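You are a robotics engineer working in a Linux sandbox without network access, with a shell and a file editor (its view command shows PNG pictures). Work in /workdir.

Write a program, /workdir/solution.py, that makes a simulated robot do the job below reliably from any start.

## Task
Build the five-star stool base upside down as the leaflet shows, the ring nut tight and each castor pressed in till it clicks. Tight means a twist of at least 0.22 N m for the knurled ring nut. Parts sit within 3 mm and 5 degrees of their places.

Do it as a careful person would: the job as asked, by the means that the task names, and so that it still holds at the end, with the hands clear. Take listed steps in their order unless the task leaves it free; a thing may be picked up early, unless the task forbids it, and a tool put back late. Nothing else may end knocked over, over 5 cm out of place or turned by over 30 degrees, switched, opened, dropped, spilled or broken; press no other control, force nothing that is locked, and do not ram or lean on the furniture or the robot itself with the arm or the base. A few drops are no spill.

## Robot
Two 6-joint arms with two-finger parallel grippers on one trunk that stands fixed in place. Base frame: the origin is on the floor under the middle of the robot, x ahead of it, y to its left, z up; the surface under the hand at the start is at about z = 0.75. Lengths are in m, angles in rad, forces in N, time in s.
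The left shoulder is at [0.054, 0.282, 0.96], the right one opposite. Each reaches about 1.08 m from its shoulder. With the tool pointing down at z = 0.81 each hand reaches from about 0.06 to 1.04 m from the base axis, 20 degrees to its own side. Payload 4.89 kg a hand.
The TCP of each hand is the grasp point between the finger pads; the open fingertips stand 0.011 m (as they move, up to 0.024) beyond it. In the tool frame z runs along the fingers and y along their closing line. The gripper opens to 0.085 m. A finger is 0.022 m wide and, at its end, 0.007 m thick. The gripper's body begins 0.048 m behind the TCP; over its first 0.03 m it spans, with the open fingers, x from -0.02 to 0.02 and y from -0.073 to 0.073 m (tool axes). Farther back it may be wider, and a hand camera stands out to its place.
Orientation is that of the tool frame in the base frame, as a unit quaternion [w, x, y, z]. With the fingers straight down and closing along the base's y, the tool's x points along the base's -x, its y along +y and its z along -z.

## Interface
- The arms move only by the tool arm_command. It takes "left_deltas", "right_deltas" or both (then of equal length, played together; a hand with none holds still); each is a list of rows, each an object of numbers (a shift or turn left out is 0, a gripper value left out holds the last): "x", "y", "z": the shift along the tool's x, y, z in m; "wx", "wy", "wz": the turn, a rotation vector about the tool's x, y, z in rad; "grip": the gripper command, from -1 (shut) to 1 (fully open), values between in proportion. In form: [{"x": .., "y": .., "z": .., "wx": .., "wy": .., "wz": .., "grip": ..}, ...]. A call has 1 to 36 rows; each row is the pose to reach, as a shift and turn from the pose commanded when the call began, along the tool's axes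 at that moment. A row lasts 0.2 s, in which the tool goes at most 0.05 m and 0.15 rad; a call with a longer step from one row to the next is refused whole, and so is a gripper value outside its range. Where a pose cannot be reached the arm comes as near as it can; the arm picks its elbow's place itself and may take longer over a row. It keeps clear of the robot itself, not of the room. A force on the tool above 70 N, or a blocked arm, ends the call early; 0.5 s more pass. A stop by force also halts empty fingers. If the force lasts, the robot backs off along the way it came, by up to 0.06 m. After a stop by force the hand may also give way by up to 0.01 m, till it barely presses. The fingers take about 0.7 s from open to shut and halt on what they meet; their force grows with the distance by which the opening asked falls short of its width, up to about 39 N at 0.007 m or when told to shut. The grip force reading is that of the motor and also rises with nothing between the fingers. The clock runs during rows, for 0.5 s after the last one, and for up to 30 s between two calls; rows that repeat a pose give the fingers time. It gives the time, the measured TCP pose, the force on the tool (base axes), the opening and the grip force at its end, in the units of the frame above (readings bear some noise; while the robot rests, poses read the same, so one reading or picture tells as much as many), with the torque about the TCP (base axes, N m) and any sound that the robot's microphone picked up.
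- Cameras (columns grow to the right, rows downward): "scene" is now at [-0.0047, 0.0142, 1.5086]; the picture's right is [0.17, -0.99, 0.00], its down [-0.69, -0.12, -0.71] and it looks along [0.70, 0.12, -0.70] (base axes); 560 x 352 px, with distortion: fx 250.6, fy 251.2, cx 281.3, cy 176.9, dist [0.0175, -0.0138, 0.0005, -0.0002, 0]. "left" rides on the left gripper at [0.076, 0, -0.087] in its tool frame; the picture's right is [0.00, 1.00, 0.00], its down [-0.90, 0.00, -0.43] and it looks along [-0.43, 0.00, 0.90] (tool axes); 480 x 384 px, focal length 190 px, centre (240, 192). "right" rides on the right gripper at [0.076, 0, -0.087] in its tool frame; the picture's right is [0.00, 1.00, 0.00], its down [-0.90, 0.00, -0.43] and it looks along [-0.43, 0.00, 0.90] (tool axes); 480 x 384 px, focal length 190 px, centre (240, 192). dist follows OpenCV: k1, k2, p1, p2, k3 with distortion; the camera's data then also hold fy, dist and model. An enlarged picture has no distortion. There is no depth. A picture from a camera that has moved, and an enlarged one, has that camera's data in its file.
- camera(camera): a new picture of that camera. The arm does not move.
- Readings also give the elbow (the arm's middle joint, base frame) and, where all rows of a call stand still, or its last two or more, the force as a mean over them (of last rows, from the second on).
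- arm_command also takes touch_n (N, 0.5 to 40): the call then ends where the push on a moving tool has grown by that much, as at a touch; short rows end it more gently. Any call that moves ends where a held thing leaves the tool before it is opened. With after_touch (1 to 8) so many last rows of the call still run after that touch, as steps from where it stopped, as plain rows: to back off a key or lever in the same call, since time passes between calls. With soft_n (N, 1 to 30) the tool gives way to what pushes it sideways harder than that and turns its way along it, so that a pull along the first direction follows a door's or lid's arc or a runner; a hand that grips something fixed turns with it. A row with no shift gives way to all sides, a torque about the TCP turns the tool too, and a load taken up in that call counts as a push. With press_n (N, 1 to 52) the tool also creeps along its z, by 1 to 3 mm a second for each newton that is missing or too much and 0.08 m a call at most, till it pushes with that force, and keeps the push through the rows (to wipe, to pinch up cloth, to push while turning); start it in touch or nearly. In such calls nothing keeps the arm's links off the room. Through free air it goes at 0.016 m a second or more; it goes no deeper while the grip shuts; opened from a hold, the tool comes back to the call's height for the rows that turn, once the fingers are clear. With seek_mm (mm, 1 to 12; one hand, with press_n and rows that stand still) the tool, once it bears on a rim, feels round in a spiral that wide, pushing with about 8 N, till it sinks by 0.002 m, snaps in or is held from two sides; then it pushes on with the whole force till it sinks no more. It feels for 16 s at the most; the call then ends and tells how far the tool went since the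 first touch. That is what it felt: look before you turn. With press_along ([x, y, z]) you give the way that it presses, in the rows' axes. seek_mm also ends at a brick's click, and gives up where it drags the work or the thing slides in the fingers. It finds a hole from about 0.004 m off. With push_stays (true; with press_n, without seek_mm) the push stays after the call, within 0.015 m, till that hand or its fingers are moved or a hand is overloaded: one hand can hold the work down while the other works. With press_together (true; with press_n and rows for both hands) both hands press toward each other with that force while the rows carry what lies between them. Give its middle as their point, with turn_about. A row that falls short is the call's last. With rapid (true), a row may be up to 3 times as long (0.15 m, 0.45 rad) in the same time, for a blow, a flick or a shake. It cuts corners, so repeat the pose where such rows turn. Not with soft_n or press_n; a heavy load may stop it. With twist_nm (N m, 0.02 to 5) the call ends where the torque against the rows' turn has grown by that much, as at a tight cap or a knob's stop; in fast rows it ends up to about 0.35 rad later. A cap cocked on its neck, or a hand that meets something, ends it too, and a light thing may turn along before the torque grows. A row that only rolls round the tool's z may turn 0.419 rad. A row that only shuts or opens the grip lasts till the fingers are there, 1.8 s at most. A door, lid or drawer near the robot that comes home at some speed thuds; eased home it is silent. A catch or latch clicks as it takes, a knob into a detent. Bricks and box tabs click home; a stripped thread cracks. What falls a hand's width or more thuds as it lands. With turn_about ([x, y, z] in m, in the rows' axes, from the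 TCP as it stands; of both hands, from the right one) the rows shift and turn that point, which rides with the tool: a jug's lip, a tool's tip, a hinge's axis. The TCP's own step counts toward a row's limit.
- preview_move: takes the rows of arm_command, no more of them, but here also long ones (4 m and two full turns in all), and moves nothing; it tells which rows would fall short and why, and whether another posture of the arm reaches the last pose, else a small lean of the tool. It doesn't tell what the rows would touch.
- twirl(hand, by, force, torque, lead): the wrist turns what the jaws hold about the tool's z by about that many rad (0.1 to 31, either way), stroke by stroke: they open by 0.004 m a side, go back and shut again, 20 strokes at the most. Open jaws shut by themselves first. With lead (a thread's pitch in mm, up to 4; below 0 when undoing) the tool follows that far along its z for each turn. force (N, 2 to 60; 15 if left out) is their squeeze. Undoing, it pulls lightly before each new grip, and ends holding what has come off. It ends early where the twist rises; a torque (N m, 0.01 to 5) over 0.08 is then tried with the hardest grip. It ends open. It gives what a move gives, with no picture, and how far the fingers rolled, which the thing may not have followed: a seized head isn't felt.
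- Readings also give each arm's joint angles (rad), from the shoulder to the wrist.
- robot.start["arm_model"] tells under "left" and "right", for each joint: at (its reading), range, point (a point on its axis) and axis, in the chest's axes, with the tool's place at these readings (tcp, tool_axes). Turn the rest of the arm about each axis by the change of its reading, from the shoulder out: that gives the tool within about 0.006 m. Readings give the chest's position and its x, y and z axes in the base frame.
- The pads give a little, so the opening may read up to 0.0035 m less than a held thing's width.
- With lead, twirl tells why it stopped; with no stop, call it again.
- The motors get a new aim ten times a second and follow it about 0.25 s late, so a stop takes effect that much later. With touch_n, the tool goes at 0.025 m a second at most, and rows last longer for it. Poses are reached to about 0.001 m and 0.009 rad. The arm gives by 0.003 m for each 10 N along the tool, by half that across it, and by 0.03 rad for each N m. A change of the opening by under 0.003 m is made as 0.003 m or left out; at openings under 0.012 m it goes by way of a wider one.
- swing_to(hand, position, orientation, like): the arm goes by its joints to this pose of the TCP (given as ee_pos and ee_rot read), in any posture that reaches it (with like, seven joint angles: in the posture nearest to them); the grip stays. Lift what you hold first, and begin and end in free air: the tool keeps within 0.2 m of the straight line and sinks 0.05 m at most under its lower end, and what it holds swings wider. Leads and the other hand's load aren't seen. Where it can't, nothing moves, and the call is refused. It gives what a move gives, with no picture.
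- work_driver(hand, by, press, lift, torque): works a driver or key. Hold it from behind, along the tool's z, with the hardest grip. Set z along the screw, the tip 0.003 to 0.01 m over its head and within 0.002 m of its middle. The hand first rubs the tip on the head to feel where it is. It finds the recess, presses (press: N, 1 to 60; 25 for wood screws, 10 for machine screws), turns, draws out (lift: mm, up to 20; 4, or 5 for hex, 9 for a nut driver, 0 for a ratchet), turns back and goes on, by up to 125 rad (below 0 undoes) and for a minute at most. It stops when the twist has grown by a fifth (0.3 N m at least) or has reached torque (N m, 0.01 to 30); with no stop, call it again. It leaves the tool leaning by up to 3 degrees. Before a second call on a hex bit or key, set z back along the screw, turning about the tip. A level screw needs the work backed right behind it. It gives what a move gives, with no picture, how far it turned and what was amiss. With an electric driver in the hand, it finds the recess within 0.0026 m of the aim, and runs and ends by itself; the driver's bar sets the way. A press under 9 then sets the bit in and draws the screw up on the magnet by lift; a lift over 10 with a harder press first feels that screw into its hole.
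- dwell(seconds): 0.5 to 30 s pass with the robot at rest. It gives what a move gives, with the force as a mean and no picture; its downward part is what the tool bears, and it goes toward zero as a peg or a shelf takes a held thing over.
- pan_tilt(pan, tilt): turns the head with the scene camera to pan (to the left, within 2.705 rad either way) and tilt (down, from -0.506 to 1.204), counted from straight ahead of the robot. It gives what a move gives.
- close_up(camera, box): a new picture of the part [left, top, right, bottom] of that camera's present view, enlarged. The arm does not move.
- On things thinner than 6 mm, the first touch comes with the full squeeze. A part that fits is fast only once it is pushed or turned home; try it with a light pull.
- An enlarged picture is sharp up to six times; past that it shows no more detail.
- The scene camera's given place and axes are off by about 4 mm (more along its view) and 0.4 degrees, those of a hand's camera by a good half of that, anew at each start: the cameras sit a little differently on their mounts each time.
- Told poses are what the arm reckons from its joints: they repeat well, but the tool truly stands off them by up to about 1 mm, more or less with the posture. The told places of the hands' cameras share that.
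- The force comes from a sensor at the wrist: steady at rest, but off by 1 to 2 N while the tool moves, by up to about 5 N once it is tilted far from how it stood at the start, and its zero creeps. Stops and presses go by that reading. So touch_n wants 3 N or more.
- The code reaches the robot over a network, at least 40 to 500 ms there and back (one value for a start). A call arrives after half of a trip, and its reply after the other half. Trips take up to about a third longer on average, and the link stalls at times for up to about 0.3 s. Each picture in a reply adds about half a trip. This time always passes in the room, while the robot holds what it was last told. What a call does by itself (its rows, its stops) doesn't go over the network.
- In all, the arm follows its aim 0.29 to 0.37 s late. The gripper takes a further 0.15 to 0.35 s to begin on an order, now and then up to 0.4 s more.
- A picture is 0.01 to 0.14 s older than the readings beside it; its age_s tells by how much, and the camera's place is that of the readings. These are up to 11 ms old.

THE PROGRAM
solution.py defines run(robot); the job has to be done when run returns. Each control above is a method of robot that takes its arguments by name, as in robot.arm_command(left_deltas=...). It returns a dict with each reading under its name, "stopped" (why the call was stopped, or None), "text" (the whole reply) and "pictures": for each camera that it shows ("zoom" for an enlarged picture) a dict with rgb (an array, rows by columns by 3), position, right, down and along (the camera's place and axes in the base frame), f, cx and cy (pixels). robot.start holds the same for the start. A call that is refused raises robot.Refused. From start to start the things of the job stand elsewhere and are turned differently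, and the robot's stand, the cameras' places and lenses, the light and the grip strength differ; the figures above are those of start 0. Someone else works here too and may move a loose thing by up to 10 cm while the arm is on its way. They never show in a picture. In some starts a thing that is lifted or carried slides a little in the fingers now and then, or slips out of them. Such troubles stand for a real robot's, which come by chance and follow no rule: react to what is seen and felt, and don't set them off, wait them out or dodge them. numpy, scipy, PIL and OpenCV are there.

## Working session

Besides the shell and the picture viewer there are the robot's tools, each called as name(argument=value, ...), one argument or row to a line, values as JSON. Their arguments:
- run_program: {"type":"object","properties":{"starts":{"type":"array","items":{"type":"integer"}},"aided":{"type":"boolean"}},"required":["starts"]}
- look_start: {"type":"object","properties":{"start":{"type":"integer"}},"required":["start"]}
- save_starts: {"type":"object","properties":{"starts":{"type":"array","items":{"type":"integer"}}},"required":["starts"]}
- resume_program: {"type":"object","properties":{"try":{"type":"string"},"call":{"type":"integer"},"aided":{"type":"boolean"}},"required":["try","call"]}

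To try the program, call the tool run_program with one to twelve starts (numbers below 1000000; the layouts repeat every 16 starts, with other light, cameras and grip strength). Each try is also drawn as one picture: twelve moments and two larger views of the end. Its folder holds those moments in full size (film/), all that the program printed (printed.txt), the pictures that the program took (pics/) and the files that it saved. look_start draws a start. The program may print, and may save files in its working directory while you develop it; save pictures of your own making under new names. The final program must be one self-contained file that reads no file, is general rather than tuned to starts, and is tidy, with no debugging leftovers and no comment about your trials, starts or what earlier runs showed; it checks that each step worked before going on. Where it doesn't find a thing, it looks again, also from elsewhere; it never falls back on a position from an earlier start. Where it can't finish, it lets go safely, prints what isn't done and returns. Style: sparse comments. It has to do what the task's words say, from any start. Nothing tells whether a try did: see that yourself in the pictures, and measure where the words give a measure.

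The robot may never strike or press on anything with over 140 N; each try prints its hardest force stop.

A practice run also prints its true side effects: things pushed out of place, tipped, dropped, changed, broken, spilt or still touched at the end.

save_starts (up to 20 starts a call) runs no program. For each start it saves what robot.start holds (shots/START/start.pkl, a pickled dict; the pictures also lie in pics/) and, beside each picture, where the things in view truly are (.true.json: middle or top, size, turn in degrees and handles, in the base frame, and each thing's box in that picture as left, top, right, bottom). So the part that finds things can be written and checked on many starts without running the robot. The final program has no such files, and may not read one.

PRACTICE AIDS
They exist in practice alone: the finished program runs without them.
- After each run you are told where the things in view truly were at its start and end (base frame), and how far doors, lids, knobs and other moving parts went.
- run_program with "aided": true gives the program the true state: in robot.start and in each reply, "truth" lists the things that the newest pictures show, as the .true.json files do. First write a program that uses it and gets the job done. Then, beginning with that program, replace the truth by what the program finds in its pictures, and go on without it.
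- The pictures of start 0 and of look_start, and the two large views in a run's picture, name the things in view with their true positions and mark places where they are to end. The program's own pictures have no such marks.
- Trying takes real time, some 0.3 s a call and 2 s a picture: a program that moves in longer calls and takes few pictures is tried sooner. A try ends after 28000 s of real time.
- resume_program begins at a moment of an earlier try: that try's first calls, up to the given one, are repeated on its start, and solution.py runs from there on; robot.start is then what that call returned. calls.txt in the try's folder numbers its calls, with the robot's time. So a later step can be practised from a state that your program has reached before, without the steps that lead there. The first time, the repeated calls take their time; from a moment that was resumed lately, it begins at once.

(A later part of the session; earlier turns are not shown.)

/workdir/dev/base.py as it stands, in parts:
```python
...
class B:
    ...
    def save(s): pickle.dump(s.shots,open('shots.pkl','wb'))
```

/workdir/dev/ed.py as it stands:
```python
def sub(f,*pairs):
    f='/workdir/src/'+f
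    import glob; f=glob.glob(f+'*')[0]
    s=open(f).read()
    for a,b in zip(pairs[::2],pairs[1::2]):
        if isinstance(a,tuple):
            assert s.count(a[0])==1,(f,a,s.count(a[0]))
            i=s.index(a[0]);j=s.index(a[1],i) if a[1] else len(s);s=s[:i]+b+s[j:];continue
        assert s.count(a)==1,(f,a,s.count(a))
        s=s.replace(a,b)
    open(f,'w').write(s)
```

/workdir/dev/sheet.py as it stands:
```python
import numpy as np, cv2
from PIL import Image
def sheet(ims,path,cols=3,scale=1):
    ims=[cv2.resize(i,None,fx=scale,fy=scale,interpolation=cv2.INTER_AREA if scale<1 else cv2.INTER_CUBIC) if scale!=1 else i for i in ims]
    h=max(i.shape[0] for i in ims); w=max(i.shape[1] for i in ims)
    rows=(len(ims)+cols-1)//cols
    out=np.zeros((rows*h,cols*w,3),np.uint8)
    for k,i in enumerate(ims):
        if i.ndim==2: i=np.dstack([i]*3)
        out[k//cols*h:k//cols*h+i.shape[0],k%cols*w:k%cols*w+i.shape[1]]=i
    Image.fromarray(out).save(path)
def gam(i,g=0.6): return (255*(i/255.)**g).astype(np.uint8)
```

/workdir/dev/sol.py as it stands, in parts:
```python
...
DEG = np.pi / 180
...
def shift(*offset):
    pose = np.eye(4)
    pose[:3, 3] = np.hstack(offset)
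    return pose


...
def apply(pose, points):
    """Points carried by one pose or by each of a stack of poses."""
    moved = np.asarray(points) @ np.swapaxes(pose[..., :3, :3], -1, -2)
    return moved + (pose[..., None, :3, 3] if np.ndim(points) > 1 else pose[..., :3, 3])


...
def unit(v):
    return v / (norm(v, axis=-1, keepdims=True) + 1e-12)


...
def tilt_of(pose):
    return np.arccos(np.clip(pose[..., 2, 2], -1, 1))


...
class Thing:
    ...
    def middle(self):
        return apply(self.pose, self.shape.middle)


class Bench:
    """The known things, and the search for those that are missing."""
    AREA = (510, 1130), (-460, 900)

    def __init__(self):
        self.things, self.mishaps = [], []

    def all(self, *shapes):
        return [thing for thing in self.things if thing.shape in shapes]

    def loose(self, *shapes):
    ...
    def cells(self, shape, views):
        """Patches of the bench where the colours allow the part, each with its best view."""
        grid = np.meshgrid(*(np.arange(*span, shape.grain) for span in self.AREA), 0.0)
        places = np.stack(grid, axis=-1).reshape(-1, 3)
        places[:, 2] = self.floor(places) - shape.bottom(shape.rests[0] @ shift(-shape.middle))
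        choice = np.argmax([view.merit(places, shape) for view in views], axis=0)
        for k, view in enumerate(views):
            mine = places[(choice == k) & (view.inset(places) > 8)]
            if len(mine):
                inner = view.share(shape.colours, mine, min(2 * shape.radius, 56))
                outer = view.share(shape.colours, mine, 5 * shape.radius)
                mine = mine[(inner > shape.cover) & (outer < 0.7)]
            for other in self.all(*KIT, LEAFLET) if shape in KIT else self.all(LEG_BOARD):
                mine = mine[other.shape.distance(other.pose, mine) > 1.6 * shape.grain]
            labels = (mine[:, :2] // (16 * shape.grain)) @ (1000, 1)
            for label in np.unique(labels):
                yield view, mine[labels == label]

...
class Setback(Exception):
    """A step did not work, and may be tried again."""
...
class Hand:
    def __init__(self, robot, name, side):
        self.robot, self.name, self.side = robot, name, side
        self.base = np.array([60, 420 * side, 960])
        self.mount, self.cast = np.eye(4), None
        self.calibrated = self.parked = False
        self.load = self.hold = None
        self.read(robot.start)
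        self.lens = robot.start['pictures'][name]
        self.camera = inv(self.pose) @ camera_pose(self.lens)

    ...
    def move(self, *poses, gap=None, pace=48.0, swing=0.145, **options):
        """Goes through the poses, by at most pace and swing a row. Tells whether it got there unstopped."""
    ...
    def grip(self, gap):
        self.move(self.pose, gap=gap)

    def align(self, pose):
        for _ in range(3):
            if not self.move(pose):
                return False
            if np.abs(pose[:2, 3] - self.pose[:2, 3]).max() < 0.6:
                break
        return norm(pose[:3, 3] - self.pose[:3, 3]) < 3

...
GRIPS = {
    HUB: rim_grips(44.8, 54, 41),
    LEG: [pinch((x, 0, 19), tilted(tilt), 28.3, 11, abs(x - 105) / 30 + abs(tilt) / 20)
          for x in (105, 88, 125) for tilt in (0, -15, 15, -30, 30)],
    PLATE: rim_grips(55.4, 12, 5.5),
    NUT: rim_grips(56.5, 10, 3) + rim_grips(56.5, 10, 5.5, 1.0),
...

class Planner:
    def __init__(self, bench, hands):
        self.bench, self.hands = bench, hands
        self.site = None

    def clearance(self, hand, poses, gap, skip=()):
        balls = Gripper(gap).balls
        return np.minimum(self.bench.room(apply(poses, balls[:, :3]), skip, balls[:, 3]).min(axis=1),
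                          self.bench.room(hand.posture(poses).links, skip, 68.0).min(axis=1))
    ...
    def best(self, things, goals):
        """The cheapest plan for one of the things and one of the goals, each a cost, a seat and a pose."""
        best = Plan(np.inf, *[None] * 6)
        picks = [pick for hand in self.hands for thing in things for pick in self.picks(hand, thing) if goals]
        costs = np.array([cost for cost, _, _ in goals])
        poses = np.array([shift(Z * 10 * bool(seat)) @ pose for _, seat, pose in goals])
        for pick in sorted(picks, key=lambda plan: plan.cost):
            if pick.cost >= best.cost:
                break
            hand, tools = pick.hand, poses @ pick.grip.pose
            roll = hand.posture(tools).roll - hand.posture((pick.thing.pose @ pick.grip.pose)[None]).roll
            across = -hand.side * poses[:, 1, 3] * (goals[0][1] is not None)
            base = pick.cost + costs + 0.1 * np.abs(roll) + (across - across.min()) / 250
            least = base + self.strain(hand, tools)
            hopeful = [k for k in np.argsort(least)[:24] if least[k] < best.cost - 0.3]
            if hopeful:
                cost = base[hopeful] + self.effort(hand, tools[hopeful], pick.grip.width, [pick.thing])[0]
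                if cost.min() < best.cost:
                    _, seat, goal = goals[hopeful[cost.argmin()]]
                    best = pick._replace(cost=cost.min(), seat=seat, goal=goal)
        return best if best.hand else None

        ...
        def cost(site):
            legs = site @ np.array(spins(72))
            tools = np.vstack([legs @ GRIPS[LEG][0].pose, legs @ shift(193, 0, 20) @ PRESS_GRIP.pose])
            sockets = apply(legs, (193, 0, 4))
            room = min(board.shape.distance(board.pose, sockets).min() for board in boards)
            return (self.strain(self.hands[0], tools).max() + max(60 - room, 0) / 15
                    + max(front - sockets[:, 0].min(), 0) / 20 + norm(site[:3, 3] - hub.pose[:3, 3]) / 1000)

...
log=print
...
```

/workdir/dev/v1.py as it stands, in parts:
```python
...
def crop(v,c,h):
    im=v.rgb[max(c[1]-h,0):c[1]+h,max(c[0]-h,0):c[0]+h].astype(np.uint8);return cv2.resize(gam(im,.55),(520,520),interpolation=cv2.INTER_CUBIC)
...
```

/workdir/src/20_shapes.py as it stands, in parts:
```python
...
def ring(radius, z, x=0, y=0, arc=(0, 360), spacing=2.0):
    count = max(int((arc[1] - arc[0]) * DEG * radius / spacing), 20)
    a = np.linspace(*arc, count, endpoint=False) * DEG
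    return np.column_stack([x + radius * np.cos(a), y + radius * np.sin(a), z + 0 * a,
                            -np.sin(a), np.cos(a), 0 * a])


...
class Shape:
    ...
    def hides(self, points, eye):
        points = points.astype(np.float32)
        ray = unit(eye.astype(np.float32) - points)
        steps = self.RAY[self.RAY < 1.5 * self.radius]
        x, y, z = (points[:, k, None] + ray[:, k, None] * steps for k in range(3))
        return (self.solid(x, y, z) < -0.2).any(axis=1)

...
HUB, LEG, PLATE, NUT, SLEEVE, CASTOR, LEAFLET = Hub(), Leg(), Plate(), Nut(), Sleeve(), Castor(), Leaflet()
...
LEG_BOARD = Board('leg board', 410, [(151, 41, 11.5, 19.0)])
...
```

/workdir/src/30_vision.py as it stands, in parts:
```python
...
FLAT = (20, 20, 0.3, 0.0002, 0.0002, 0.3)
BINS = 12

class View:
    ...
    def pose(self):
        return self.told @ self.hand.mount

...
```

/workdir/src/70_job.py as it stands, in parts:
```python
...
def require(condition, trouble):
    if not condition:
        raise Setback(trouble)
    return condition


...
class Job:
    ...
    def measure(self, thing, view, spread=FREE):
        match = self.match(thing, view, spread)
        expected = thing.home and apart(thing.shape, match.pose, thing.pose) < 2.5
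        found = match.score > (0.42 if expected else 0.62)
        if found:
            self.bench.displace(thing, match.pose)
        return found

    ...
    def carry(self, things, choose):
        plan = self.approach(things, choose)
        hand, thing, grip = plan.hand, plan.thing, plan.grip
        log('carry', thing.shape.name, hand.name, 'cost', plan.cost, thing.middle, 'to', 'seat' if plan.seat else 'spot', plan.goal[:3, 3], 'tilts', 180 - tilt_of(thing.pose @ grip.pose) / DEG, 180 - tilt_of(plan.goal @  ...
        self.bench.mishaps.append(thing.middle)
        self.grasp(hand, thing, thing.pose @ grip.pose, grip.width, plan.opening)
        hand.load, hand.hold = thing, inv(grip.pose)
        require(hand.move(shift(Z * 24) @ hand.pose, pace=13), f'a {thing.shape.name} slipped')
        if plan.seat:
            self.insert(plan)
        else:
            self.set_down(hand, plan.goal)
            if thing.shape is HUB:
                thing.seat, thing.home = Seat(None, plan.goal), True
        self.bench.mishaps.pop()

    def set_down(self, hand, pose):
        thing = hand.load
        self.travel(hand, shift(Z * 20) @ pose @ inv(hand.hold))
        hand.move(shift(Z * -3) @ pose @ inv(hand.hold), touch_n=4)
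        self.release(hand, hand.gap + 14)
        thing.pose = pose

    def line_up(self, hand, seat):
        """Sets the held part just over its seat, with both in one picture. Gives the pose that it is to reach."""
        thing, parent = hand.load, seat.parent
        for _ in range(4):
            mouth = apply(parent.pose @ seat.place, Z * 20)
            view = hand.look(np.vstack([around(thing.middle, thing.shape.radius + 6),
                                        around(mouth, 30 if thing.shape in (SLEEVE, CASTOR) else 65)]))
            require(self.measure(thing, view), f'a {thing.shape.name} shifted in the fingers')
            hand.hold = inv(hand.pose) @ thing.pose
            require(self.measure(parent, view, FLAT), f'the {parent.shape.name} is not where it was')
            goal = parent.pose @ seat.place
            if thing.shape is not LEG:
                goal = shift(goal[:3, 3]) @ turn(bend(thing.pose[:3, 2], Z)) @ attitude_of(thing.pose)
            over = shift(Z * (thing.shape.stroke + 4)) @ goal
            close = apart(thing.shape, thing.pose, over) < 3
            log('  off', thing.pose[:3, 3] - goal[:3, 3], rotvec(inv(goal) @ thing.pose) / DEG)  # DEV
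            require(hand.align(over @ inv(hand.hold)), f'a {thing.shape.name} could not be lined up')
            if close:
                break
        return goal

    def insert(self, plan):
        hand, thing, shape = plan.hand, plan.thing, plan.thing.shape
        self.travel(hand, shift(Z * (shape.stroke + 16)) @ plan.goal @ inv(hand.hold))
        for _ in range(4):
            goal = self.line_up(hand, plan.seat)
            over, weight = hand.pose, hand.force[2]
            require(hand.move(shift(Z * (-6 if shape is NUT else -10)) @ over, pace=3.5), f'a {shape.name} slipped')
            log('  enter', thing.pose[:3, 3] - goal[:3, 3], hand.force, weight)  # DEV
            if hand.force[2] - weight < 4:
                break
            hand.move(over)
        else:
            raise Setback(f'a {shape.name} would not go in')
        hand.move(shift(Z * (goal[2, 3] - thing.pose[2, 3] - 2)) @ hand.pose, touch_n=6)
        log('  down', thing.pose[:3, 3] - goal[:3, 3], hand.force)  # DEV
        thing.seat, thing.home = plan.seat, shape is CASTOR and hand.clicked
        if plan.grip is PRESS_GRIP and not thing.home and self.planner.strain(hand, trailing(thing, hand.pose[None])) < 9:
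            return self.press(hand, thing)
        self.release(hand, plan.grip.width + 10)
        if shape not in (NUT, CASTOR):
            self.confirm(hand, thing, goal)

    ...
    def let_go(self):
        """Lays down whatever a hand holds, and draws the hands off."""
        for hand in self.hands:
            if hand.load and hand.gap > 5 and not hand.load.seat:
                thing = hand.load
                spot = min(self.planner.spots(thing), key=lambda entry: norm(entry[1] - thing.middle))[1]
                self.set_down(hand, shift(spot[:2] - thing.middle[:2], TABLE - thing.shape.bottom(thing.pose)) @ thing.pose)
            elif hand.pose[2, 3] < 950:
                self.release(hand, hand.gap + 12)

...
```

```bash
cd /workdir; grep -n "SETBACK\|carry castor" runs/018_start18/log.txt | cut -c1-200; n=$(grep -n "SETBACK" runs/018_start18/log.txt | head -1 | cut -d: -f1); sed -n "$((n-12)),\$p" runs/018_start18/log.txt | grep -v "see#.* leg" | cut -c1-230 | head -70; grep -h "cand leaflet" runs/01[678]*/log.txt | cut -c1-80
```

```text
258:[311 t627 c106] carry castor right cost 0.2 [ 820.02 -213.5   819.68] to seat [781.26 -55.53 767.26] tilts 0.0 0.0
276:[332 t663 c108] carry castor right cost 3.59 [ 642.33 -292.89  788.49] to seat [560.48  12.28 767.12] tilts 14.56 54.0
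296:[360 t726 c111] carry castor left cost 3.97 [ 703.72 -264.69  786.48] to seat [774.02 313.33 767.38] tilts 24.51 54.0
300:[366 t741 c111] SETBACK the sleeve is not where it was
310:[388 t796 c130] carry castor right cost 4.61 [ 651.67 -117.28  783.79] to seat [911.3  129.55 767.37] tilts 42.0 48.0
330:[419 t874 c132] carry castor right cost 6.08 [ 931.58 -245.19  783.57] to seat [559.55 241.37 767.18] tilts 42.0 51.04
342:[434 t898 c134] SETBACK a castor could not be lined up
357:[458 t965 c158] SETBACK a castor is not where it was
368:[477 t1017 c177] carry castor left cost 2.84 [663.71 269.88 777.46] to seat [773.78 312.97 767.41] tilts 9.72 45.0
372:[483 t1029 c177] SETBACK the sleeve is not where it was
[351 t703 c109]   grip 49.3 49 [-0.9  1.3 -0.3]
[352 t708 c109]   swivelled [-0.04 -0.97  5.13] [-0.6  0.9 -0.3] [-0.15 -0.09  0.03]
[353 t710 c109]   press 12 [ 0.36 -1.37  4.93] [-4.   2.7 13.2]
[354 t712 c109]   press 20 [ 0.71 -1.24  5.13] [-5.2  3.4 19.6]
[355 t714 c109]   press 26 [ 0.82 -1.35  5.03] [-4.5  2.2 25.6]
[356 t716 c109]    EXTRA arm_command {'heard': 'snap'}
[356 t716 c109]   press 32 [ 0.05 -1.16  4.03] [-8.6  5.8 33.6]
[360 t726 c111]   see#117 castor 0.93 moved [ 2.08 -0.29 -6.46] [ 1.37  5.56 -0.5 ] at [ 756.99 -271.86  759.23] tilt 78.51
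[360 t726 c111] carry castor left cost 3.97 [ 703.72 -264.69  786.48] to seat [774.02 313.33 767.38] tilts 24.51 54.0
[363 t733 c111]   grip 48.7 49 [-0.1  2.6 -1.2]
[366 t741 c111]   see#118 castor 0.87 moved [0.3  0.   0.12] [0.24 0.2  0.05] at [772.14 313.66 803.43] tilt 0.32
[366 t741 c111]   see#119 sleeve 0.0 moved [0. 0. 0.] [-0.  0. -0.] at [774.02 313.33 762.98] tilt 0.0
[366 t741 c111] SETBACK the sleeve is not where it was
[368 t746 c111]    STOP arm_command stopped in row 1 (left hand): TOUCH
[385 t769 c113]   star 0.71 [0.66 0.45 0.  ] 0.0
[385 t769 c129]   cand castor [815. 180. 774.] 141 0.74
[388 t796 c130]   see#125 castor 0.9 moved [ 0.28  1.57 -0.53] [0.   0.   0.08] at [ 591.67 -111.68  783.79] tilt 90.0
[388 t796 c130] carry castor right cost 4.61 [ 651.67 -117.28  783.79] to seat [911.3  129.55 767.37] tilts 42.0 48.0
[391 t804 c130]   grip 57.7 58.03 [-0.5 -0.2 -1.4]
[394 t812 c131]   see#126 castor 0.87 moved [-0.73  0.97 -0.04] [-1.75 -3.53  0.14] at [914.4  128.53 803.43] tilt 3.96
[394 t812 c131]   see#127 sleeve 0.93 moved [0.95 1.21 0.03] [ 0. -0. -0.] at [912.25 130.76 763.  ] tilt 0.0
[394 t812 c131]   off [ 2.14 -2.23 36.04] [ 0.19  3.96 -0.  ]
[396 t813 c131]   see#128 castor 0.86 moved [-0.04 -0.08  0.04] [ 0.4  0.1 -0.3] at [911.69 130.92 790.95] tilt 0.53
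[396 t813 c131]   see#129 sleeve 0.78 moved [-0.15  0.06  0.03] [ 0.  0. -0.] at [912.1  130.82 763.02] tilt 0.0
[396 t813 c131]   off [-0.41  0.1  23.53] [-0.39 -0.36 -0.  ]
[400 t819 c131]   enter [ 0.93  0.68 13.15] [ 0.3  0.4 -1.1] -1.3
[401 t821 c131]    STOP arm_command stopped in row 1 (right hand): TOUCH
[401 t821 c131]   down [1.35 1.09 2.7 ] [ 0.8  0.2 -0.2]
[406 t838 c132]   see#130 castor 0.84 moved [ 0.44  0.6  -1.2 ] [ 0.  -0.   0.2] at [912.56 131.47 767.82] tilt 0.0
[409 t845 c132]   grip 48.7 49 [-0.7  1.3 -0.2]
[410 t850 c132]   swivelled [0.82 0.58 4.89] [-0.5 -0.1 -0.4] [-0.03 -0.13  0.01]
[411 t852 c132]   press 12 [1.14 0.48 4.69] [-1.4  0.3 11.4]
[412 t854 c132]   press 20 [1.7  0.48 4.59] [-0.8  0.8 20.9]
[413 t857 c132]   press 26 [1.86 0.45 4.59] [-3.1 -0.1 25.3]
[414 t859 c132]    EXTRA arm_command {'heard': 'snap'}
[414 t859 c132]   press 32 [1.92 0.35 3.59] [-4.6  0.4 32.2]
[419 t874 c132]   see#131 castor 0.87 moved [-2.05  1.49  1.48] [-0.   -0.    0.12] at [ 978.9  -282.51  783.57] tilt 90.0
[419 t874 c132] carry castor right cost 6.08 [ 931.58 -245.19  783.57] to seat [559.55 241.37 767.18] tilts 42.0 51.04
[422 t881 c132]   grip 54.2 55.17 [ 0.3  0.6 -1.6]
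[425 t888 c133]   see#132 castor 0.9 moved [-1.96 -0.03 -0.91] [-0.32 -0.52 -0.6 ] at [557.73 240.73 798.88] tilt 0.96
[425 t888 c133]   see#133 sleeve 0.8 moved [-2.38  2.57  0.05] [ 0.  0. -0.] at [557.17 243.93 762.83] tilt 0.0
[425 t888 c133]   off [ 0.57 -3.2  31.66] [0.84 0.47 0.  ]
[427 t890 c133]   see#134 castor 0.89 moved [0.67 0.06 1.04] [-0.01  0.03 -0.08] at [557.94 243.59 790.9 ] tilt 0.17
[427 t890 c133]   see#135 sleeve 0.73 moved [-0.17  0.2   0.01] [ 0. -0. -0.] at [557.   244.13 762.84] tilt 0.0
[427 t890 c133]   off [ 0.94 -0.54 23.66] [ 0.14 -0.11 -0.  ]
[431 t895 c133]   enter [ 0.87  0.25 20.17] [-2.4 -2.2 12.7] -2.1
[433 t896 c134]   see#136 castor 0.88 moved [ 0.04 -0.08 -0.22] [ 1.76  0.5  -0.58] at [557.47 246.03 787.29] tilt 2.12
[433 t896 c134]   see#137 sleeve 0.72 moved [1.86 0.36 0.02] [0. 0. 0.] at [558.86 244.49 762.86] tilt 0.0
[433 t896 c134]   off [-1.39  1.54 20.03] [-2.12  0.12  0.  ]
[434 t898 c134] SETBACK a castor could not be lined up
[435 t900 c134]    EXTRA arm_command {'right hand out of reach, approached as far as the arm can': 'row 5 (row 5: joint 3 at its end (1 is at the shoulder); short by 0.004 m and 0.0 rad)'}
[436 t904 c134]    STOP arm_command stopped in row 2 (right hand): TOUCH
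[438 t906 c134]    EXTRA arm_command {'right hand out of reach, approached as far as the arm can': 'row 1 (row 1: joint 3 at its end (1 is at the shoulder); short by 0.017 m and 0.0 rad)'}
[439 t907 c134]    EXTRA arm_command {'right hand out of reach, approached as far as the arm can': 'row 2 (row 2: joint 3 at its end (1 is at the shoulder); short by 0.011 m and 0.0 rad)'}
[453 t925 c135]   star 0.72 [ 0.3  -0.26  0.  ] 0.0
[453 t925 c153]   cand castor [ 947. -222.  787.] 45 0.73
[453 t925 c155]   cand castor [959.  98. 787.] 15 0.62
[456 t957 c157]   see#143 castor 0.31 moved [-23.24  -5.49 -14.94] [ 44.56   7.67 -27.58] at [ 925.49 -243.03  713.46] tilt 0.0
[458 t965 c158]   cand castor [790. -83. 786.] 0 0.39
[458 t965 c158] SETBACK a castor is not where it was
[473 t985 c159]   star 0.73 [-0.09  0.28  0.  ] 0.0
[473 t985 c175]   cand castor [666. 268. 774.] 47 0.78
[473 t985 c175]   cand castor [815. 181. 774.] 143 0.69
[475 t1009 c176]   see#149 castor 0.89 moved [-2.16  1.83  4.06] [ -89.89 -103.26  116.17] at [687.18 297.17 729.99] tilt 52.25
[477 t1017 c177]   see#150 castor 0.92 moved [ 0.27 -0.04 -0.75] [ 1.55 -1.98 -0.29] at [689.23 298.28 730.84] tilt 54.72
[477 t1017 c177] carry castor left cost 2.84 [663.71 269.88 777.46] to seat [773.78 312.97 767.41] tilts 9.72 45.0
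[480 t1024 c177]   grip 48.7 49 [-1.3  1.2 -0.1]
[483 t1029 c177]   see#151 castor 0.83 moved [-0.12 -0.6  -0.77] [11.68 -1.43 -0.54] at [775.06 324.   799.46] tilt 12.04
[483 t1029 c177]   see#152 sleeve 0.0 moved [0. 0. 0.] [-0.  0. -0.] at [773.78 312.97 763.01] tilt 0.0
[483 t1029 c177] SETBACK the sleeve is not where it was
[12 t5 c3]   cand leaflet [1086.  295.  767.] 0 0.95
[113 t177 c33]   cand leaflet [1090.  299.  767.] 0 0.96
[12 t6 c3]   cand leaflet [1061.  179.  767.] 0 0.94
[12 t5 c3]   cand leaflet [1086.  295.  767.] 0 0.95
[44 t94 c38]   cand leaflet [1088.  299.  767.] 0 0.91
[12 t6 c3]   cand leaflet [1062.  178.  767.] 0 0.93
[44 t98 c37]   cand leaflet [1059.  184.  767.] 0 0.97
[12 t6 c3]   cand leaflet [1085.  263.  767.] 0 0.96
[44 t94 c40]   cand leaflet [1086.  266.  767.] 0 0.95
[12 t8 c3]   cand leaflet [1091.  118.  767.] 0 0.94
[44 t106 c44]   cand leaflet [1093.  117.  767.] 0 0.92
[12 t7 c3]   cand leaflet [1074.  167.  767.] 0 0.89
[44 t97 c43]   cand leaflet [544. 177. 767.] 0 0.71
[12 t9 c4]   cand leaflet [542. 156. 767.] 0 0.72
[44 t109 c42]   cand leaflet [545. 188. 767.] 0 0.75
```

```bash
cd /workdir; ls runs/018_start16/film | head -20; python3 - <<'EOF'
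from PIL import Image
import glob
ims=[]
for s in (16,18,20,21):
    im=Image.open(f'runs/018_start{s}/film.png').convert('RGB'); ims.append(im.crop((0,600,1280,1000)).resize((800,250)))
W=Image.new('RGB',(1600,500))
for k,im in enumerate(ims): W.paste(im,((k%2)*800,(k//2)*250))
W.save('pics/a.png')
EOF
```

```text
00_0s.png
01_54s.png
02_85s.png
03_143s.png
04_180s.png
05_228s.png
06_307s.png
07_382s.png
08_472s.png
09_588s.png
10_733s.png
11_887s.png
```

View /workdir/pics/a.png

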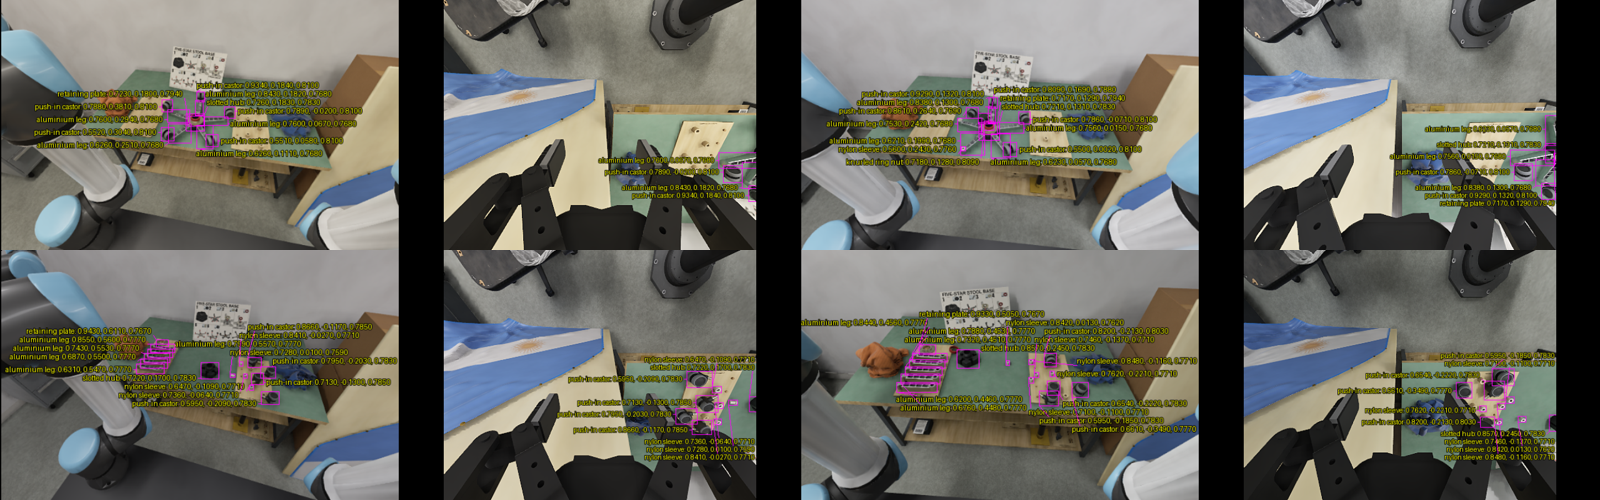

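```bash
cd /workdir/dev && cat > e1.py <<'EOF'
from ed import sub
sub('30', "BINS = 12", "STEADY = (0.6, 0.6, 0.3, 0.0002, 0.0002, 0.3)\nBINS = 12")
sub('40',
"""        choice = np.argmax(""", """        for board in self.all(LEG_BOARD) if shape is LEAFLET else ():
            places = places[places[:, 0] > board.middle[0] + 150]
        choice = np.argmax(""",
"AREA = (510, 1130)", "AREA = (510, 1140)")
sub('50',
"self.load = self.hold = None", "self.load = self.hold = self.source = None",
"""            if np.abs(pose[:2, 3] - self.pose[:2, 3]).max() < 0.6:""",
"""            if np.all(np.abs(pose[:3, 3] - self.pose[:3, 3]) < (0.6, 0.6, 1.5)):""")
sub('60',
"""class Planner:""", '''def blind(plan):
    """Whether the held castor would hide its sleeve from the hand's camera."""
    eye = apply(plan.grip.pose, plan.hand.camera[:3, 3])
    return plan.thing.shape is CASTOR and CASTOR.hides(ring(11.5, -4)[:, :3], eye).mean() > 0.4


class Planner:''',
"""            hand, tools = pick.hand, poses @ pick.grip.pose
""", """            if goals[0][1] and blind(pick):
                continue
            hand, tools = pick.hand, poses @ pick.grip.pose
""")
sub('70',
"""        hand.load, hand.hold = thing, inv(grip.pose)
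""", """        hand.load, hand.hold, hand.source = thing, inv(grip.pose), thing.pose
""",
("""                thing = hand.load
                spot = min(""", "            elif hand.pose[2, 3] < 950"), """                self.set_down(hand, hand.source)
""",
"""            require(self.measure(parent, view, FLAT), f'the {parent.shape.name} is not where it was')
""", """            require(self.measure(parent, view, STEADY if parent.shape is SLEEVE else FLAT),
                    f'the {parent.shape.name} is not where it was')
""",
("""        for _ in range(4):
            goal = self.line_up""", "        else:\n            raise Setback(f'a {shape.name} would not"),
"""        for nudge in 0, 0, 1.8, -1.8:
            goal = self.line_up(hand, plan.seat)
            if nudge:
                hand.move(shift(unit((goal - hand.pose @ hand.camera)[:2, 3]) * nudge, 0) @ hand.pose)
            weight, entry = hand.force[2], Z * (6 if shape is NUT else 10)
            require(hand.move(shift(-entry) @ hand.pose, pace=3.5), f'a {shape.name} slipped')
            log('  enter', thing.pose[:3, 3] - goal[:3, 3], hand.force, weight)  # DEV
            if hand.force[2] - weight < 4:
                break
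            hand.move(shift(entry) @ hand.pose)
""")
EOF
python3 e1.py && cat > t9.py <<'EOF'
from off import *
eye=np.array([76,0,-87.])
G=GRIPS[CASTOR]
fr=np.array([CASTOR.hides(ring(11.5,-4)[:,:3],apply(g.pose,eye)).mean() for g in G])
tl=np.array([180-tilt_of(g.pose)/DEG for g in G])
print(len(G),fr[0])
for g,f,t in zip(G,fr,tl):
    if t<56: print(round(g.width),round(t),round(f,2),g.cost.__round__(1),apply(g.pose,eye).round(),end=' | ')
EOF
python3 t9.py | fold -w 220 | head -50; cat s1.py t5.py
```

```text
635 0.25
49 0 0.25 0.0 [-76.   0. 151.] | 54 53 0.17 2.2 [ -4. 119.  78.] | 54 53 0.31 2.2 [-64.  -1. 150.] | 54 53 0.17 2.7 [ -9. 125.  84.] | 54 53 0.28 2.7 [-69.   5. 156.] | 55 51 0.17 1.8 [ 12. 121.  64.] | 55 51 0.67 1.8 [-
27.  20. 170.] | 55 51 0.17 2.3 [ 10. 129.  70.] | 55 51 0.64 2.3 [-29.  27. 177.] | 55 42 0.17 1.8 [  5. 118.  84.] | 55 42 0.64 1.8 [-27.  -1. 172.] | 55 42 0.17 2.3 [  2. 125.  91.] | 55 42 0.64 2.3 [-30.   5. 179.] |
 58 48 0.17 1.5 [ 16. 121.  65.] | 58 48 1.0 1.5 [ 16.  19. 178.] | 58 48 0.17 2.0 [ 16. 128.  71.] | 58 48 1.0 2.0 [ 16.  27. 184.] | 58 38 0.17 1.5 [ 16. 118.  86.] | 58 38 1.0 1.5 [ 16.  -2. 179.] | 58 38 0.17 2.0 [ 1
6. 124.  94.] | 58 38 1.0 2.0 [ 16.   4. 187.] | 55 51 0.14 1.8 [ 20. 121.  64.] | 55 51 1.0 1.8 [ 59.  20. 170.] | 55 51 0.14 2.3 [ 22. 129.  70.] | 55 51 1.0 2.3 [ 61.  27. 177.] | 55 42 0.17 1.8 [ 27. 118.  84.] | 55 
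42 1.0 1.8 [ 59.  -1. 172.] | 55 42 0.17 2.3 [ 30. 125.  91.] | 55 42 1.0 2.3 [ 62.   5. 179.] | 54 53 0.17 2.2 [ 36. 119.  78.] | 54 53 1.0 2.2 [ 96.  -1. 150.] | 54 53 0.17 2.7 [ 41. 125.  84.] | 54 53 1.0 2.7 [101.   
5. 156.] | 54 53 0.17 2.2 [  -4. -119.   78.] | 54 53 0.31 2.2 [-64.   1. 150.] | 54 53 0.17 2.7 [  -9. -125.   84.] | 54 53 0.28 2.7 [-69.  -5. 156.] | 55 51 0.17 1.8 [  12. -121.   64.] | 55 51 0.67 1.8 [-27. -20. 170.
] | 55 51 0.17 2.3 [  10. -129.   70.] | 55 51 0.64 2.3 [-29. -27. 177.] | 55 42 0.17 1.8 [   5. -118.   84.] | 55 42 0.64 1.8 [-27.   1. 172.] | 55 42 0.17 2.3 [   2. -125.   91.] | 55 42 0.64 2.3 [-30.  -5. 179.] | 58 
48 0.17 1.5 [  16. -121.   65.] | 58 48 1.0 1.5 [ 16. -19. 178.] | 58 48 0.17 2.0 [  16. -128.   71.] | 58 48 1.0 2.0 [ 16. -27. 184.] | 58 38 0.17 1.5 [  16. -118.   86.] | 58 38 1.0 1.5 [ 16.   2. 179.] | 58 38 0.17 2.
0 [  16. -124.   94.] | 58 38 1.0 2.0 [ 16.  -4. 187.] | 55 51 0.14 1.8 [  20. -121.   64.] | 55 51 1.0 1.8 [ 59. -20. 170.] | 55 51 0.14 2.3 [  22. -129.   70.] | 55 51 1.0 2.3 [ 61. -27. 177.] | 55 42 0.17 1.8 [  27. -
118.   84.] | 55 42 1.0 1.8 [ 59.   1. 172.] | 55 42 0.17 2.3 [  30. -125.   91.] | 55 42 1.0 2.3 [ 62.  -5. 179.] | 54 53 0.17 2.2 [  36. -119.   78.] | 54 53 1.0 2.2 [ 96.   1. 150.] | 54 53 0.17 2.7 [  41. -125.   84.
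] | 54 53 1.0 2.7 [101.  -5. 156.] | 49 54 0.14 1 [-106.    0.   53.] | 49 45 0.14 1 [-105.    0.   72.] | 49 36 0.14 1 [-101.    0.   90.] | 49 27 0.14 1 [-95.   0. 108.] | 49 18 0.19 1 [-86.   0. 125.] | 49 9 0.25 1 [-
74.   0. 140.] | 49 0 0.31 1 [-60.   0. 153.] | 49 9 0.42 1 [-44.   0. 164.] | 49 18 0.64 1 [-27.   0. 172.] | 49 27 1.0 1 [ -9.   0. 177.] | 49 36 1.0 1 [ 10.   0. 180.] | 49 45 1.0 1 [ 30.   0. 179.] | 49 54 1.0 1 [ 48
.   0. 176.] | 49 54 0.14 2 [138.  -0.  53.] | 49 45 0.14 2 [137.  -0.  72.] | 49 36 0.14 2 [133.  -0.  90.] | 49 27 0.14 2 [127.  -0. 108.] | 49 18 0.47 2 [118.  -0. 125.] | 49 9 0.81 2 [106.  -0. 140.] | 49 0 1.0 2 [ 9
2.  -0. 153.] | 49 9 1.0 2 [ 76.  -0. 164.] | 49 18 1.0 2 [ 59.  -0. 172.] | 49 27 1.0 2 [ 41.  -0. 177.] | 49 36 1.0 2 [ 22.  -0. 180.] | 49 45 1.0 2 [  2.   0. 179.] | 49 54 0.86 2 [-16.   0. 176.] | from off import *
import sol, multiprocessing as mp, os
os.chdir('/workdir'); sys.path.insert(0,'/workdir'); from tools_truth import things as truth
def setup(s,rnd):
    S=[x for x in pickle.load(open(glob.glob(f'/workdir/runs/01[45]_start{s}/shots.pkl')[0],'rb')) if x['round']==rnd]
    job=Job(types.SimpleNamespace(start=pickle.load(open(f'/workdir/shots/{s%16}/start.pkl','rb'))))
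    V=[View(x,job.left if x['hand']=='left' else job.right) for x in S]
    W=[v for v,x in zip(V,S) if x['name']=='wide'];T=[v for v,x in zip(V,S) if x['name']=='tile']
    for v in W:v.hand.cast=v.cast()
    M=pickle.load(open('/workdir/dev/mounts.pkl','rb'))
    for h in job.hands:h.mount=M[s,h.name]
    job.overview=lambda:(W,T)
    return job,W,T
NAMES={'slotted hub':HUB,'aluminium leg':LEG,'nylon sleeve':SLEEVE,'retaining plate':PLATE,'push-in castor':CASTOR}
def one(a):
    s,rnd=a;job,W,T=setup(s,rnd);L=[]
    sol.log=lambda *a:L.append(a)
    t=time.process_time()
    try: job.survey()
    except Setback as e: L.append(('ERR',str(e)))
    t=time.process_time()-t;b=job.bench
    out=f'{s}/{rnd} {t:.0f}s '+' '.join(f'{sh.name}:{len(b.all(sh))}' for sh,n in [*KIT.items(),(LEG_BOARD,1),(CASTOR_BOARD,1),(LEAFLET,1)] if len(b.all(sh))!=n)
    out+=' | '+' '.join(f'{a[-1]}' for a in L if len(a)>3 and ('board' in a[1] or 'leaf' in a[1]))
    for sh in KIT: out+=f' | {sh.name[:3]} '+' '.join(f'{a[-1]:.2f}'[1:]+(f'/{a[-2]}' if a[-2] not in(0,90) else '') for a in L if len(a)>3 and a[1]==sh.name)
    for tr in truth(s%16):
        sh=NAMES[tr['name']];c=np.array(tr['centre'])*1000
        if not b.all(sh):continue
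        m=min(b.all(sh),key=lambda x:norm(x.middle-c));P=apply(m.pose,sh.edges[:,:3])
        mid=apply(m.pose,(sh.edges[:,:3].min(0)+sh.edges[:,:3].max(0))/2);tl=tilt_of(m.pose)/DEG
        if norm(mid-c)>13 or abs(tl-tr['tilt'])>12: out+=f"\n     BAD {sh.name} true {c} tilt {tr['tilt']} got {mid.round()} {tl:.0f}"
    pickle.dump([(x.shape.name,x.pose) for x in b.things],open(f'/workdir/dev/found/{s}_{rnd}.pkl','wb'))
    return out
if __name__=='__main__':
    os.makedirs('/workdir/dev/found',exist_ok=True)
    cv2.setNumThreads(1)
    A=[(int(a.split('/')[0]),int((a+'/0').split('/')[1])) for a in sys.argv[1:]] or [(s,0) for s in range(16,32)]
    for o in mp.Pool(2).imap(one,A): print(o,flush=True)
from off import *
import os
r='004_start13'
V=load(r)
W=[v for v in V if v.name=='wide'];T=[v for v in V if v.name=='tile']
print(W[0].pose)
for v in W:v.hand.cast=v.cast()
st=pickle.load(open('/workdir/shots/13/start.pkl','rb'))
job=Job(types.SimpleNamespace(start=st));b=job.bench
print(DOWN @ turn(Y * -0.17)@job.left.camera)
for sh,n,vs in [(LEG_BOARD,1,W),(CASTOR_BOARD,1,W),(LEAFLET,1,W)]+[(s,n,T) for s,n in KIT.items()]:
    b.find(sh,n,vs)
site=shift(715,230,750)
for t in b.all(*KIT):
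    t0=time.time()
    goals=[(0,None,site@s@(shift(193,0,30) if t.shape in(SLEEVE,CASTOR) else np.eye(4))@y) for s in spins(72) for y in (spins(15) if t.shape not in (LEG,HUB) else [np.eye(4)])]
    p=job.planner.best([t],goals)
    print(t.shape.name,t.middle,round(tilt_of(t.pose)/DEG),p and (round(p.cost,2),p.hand.name,round(180-tilt_of(t.pose@p.grip.pose)/DEG),round(180-tilt_of(p.goal@p.grip.pose)/DEG),p.opening),round(time.time()-t0,2))
    if t.shape in (HUB,):b.things.remove(t)
```

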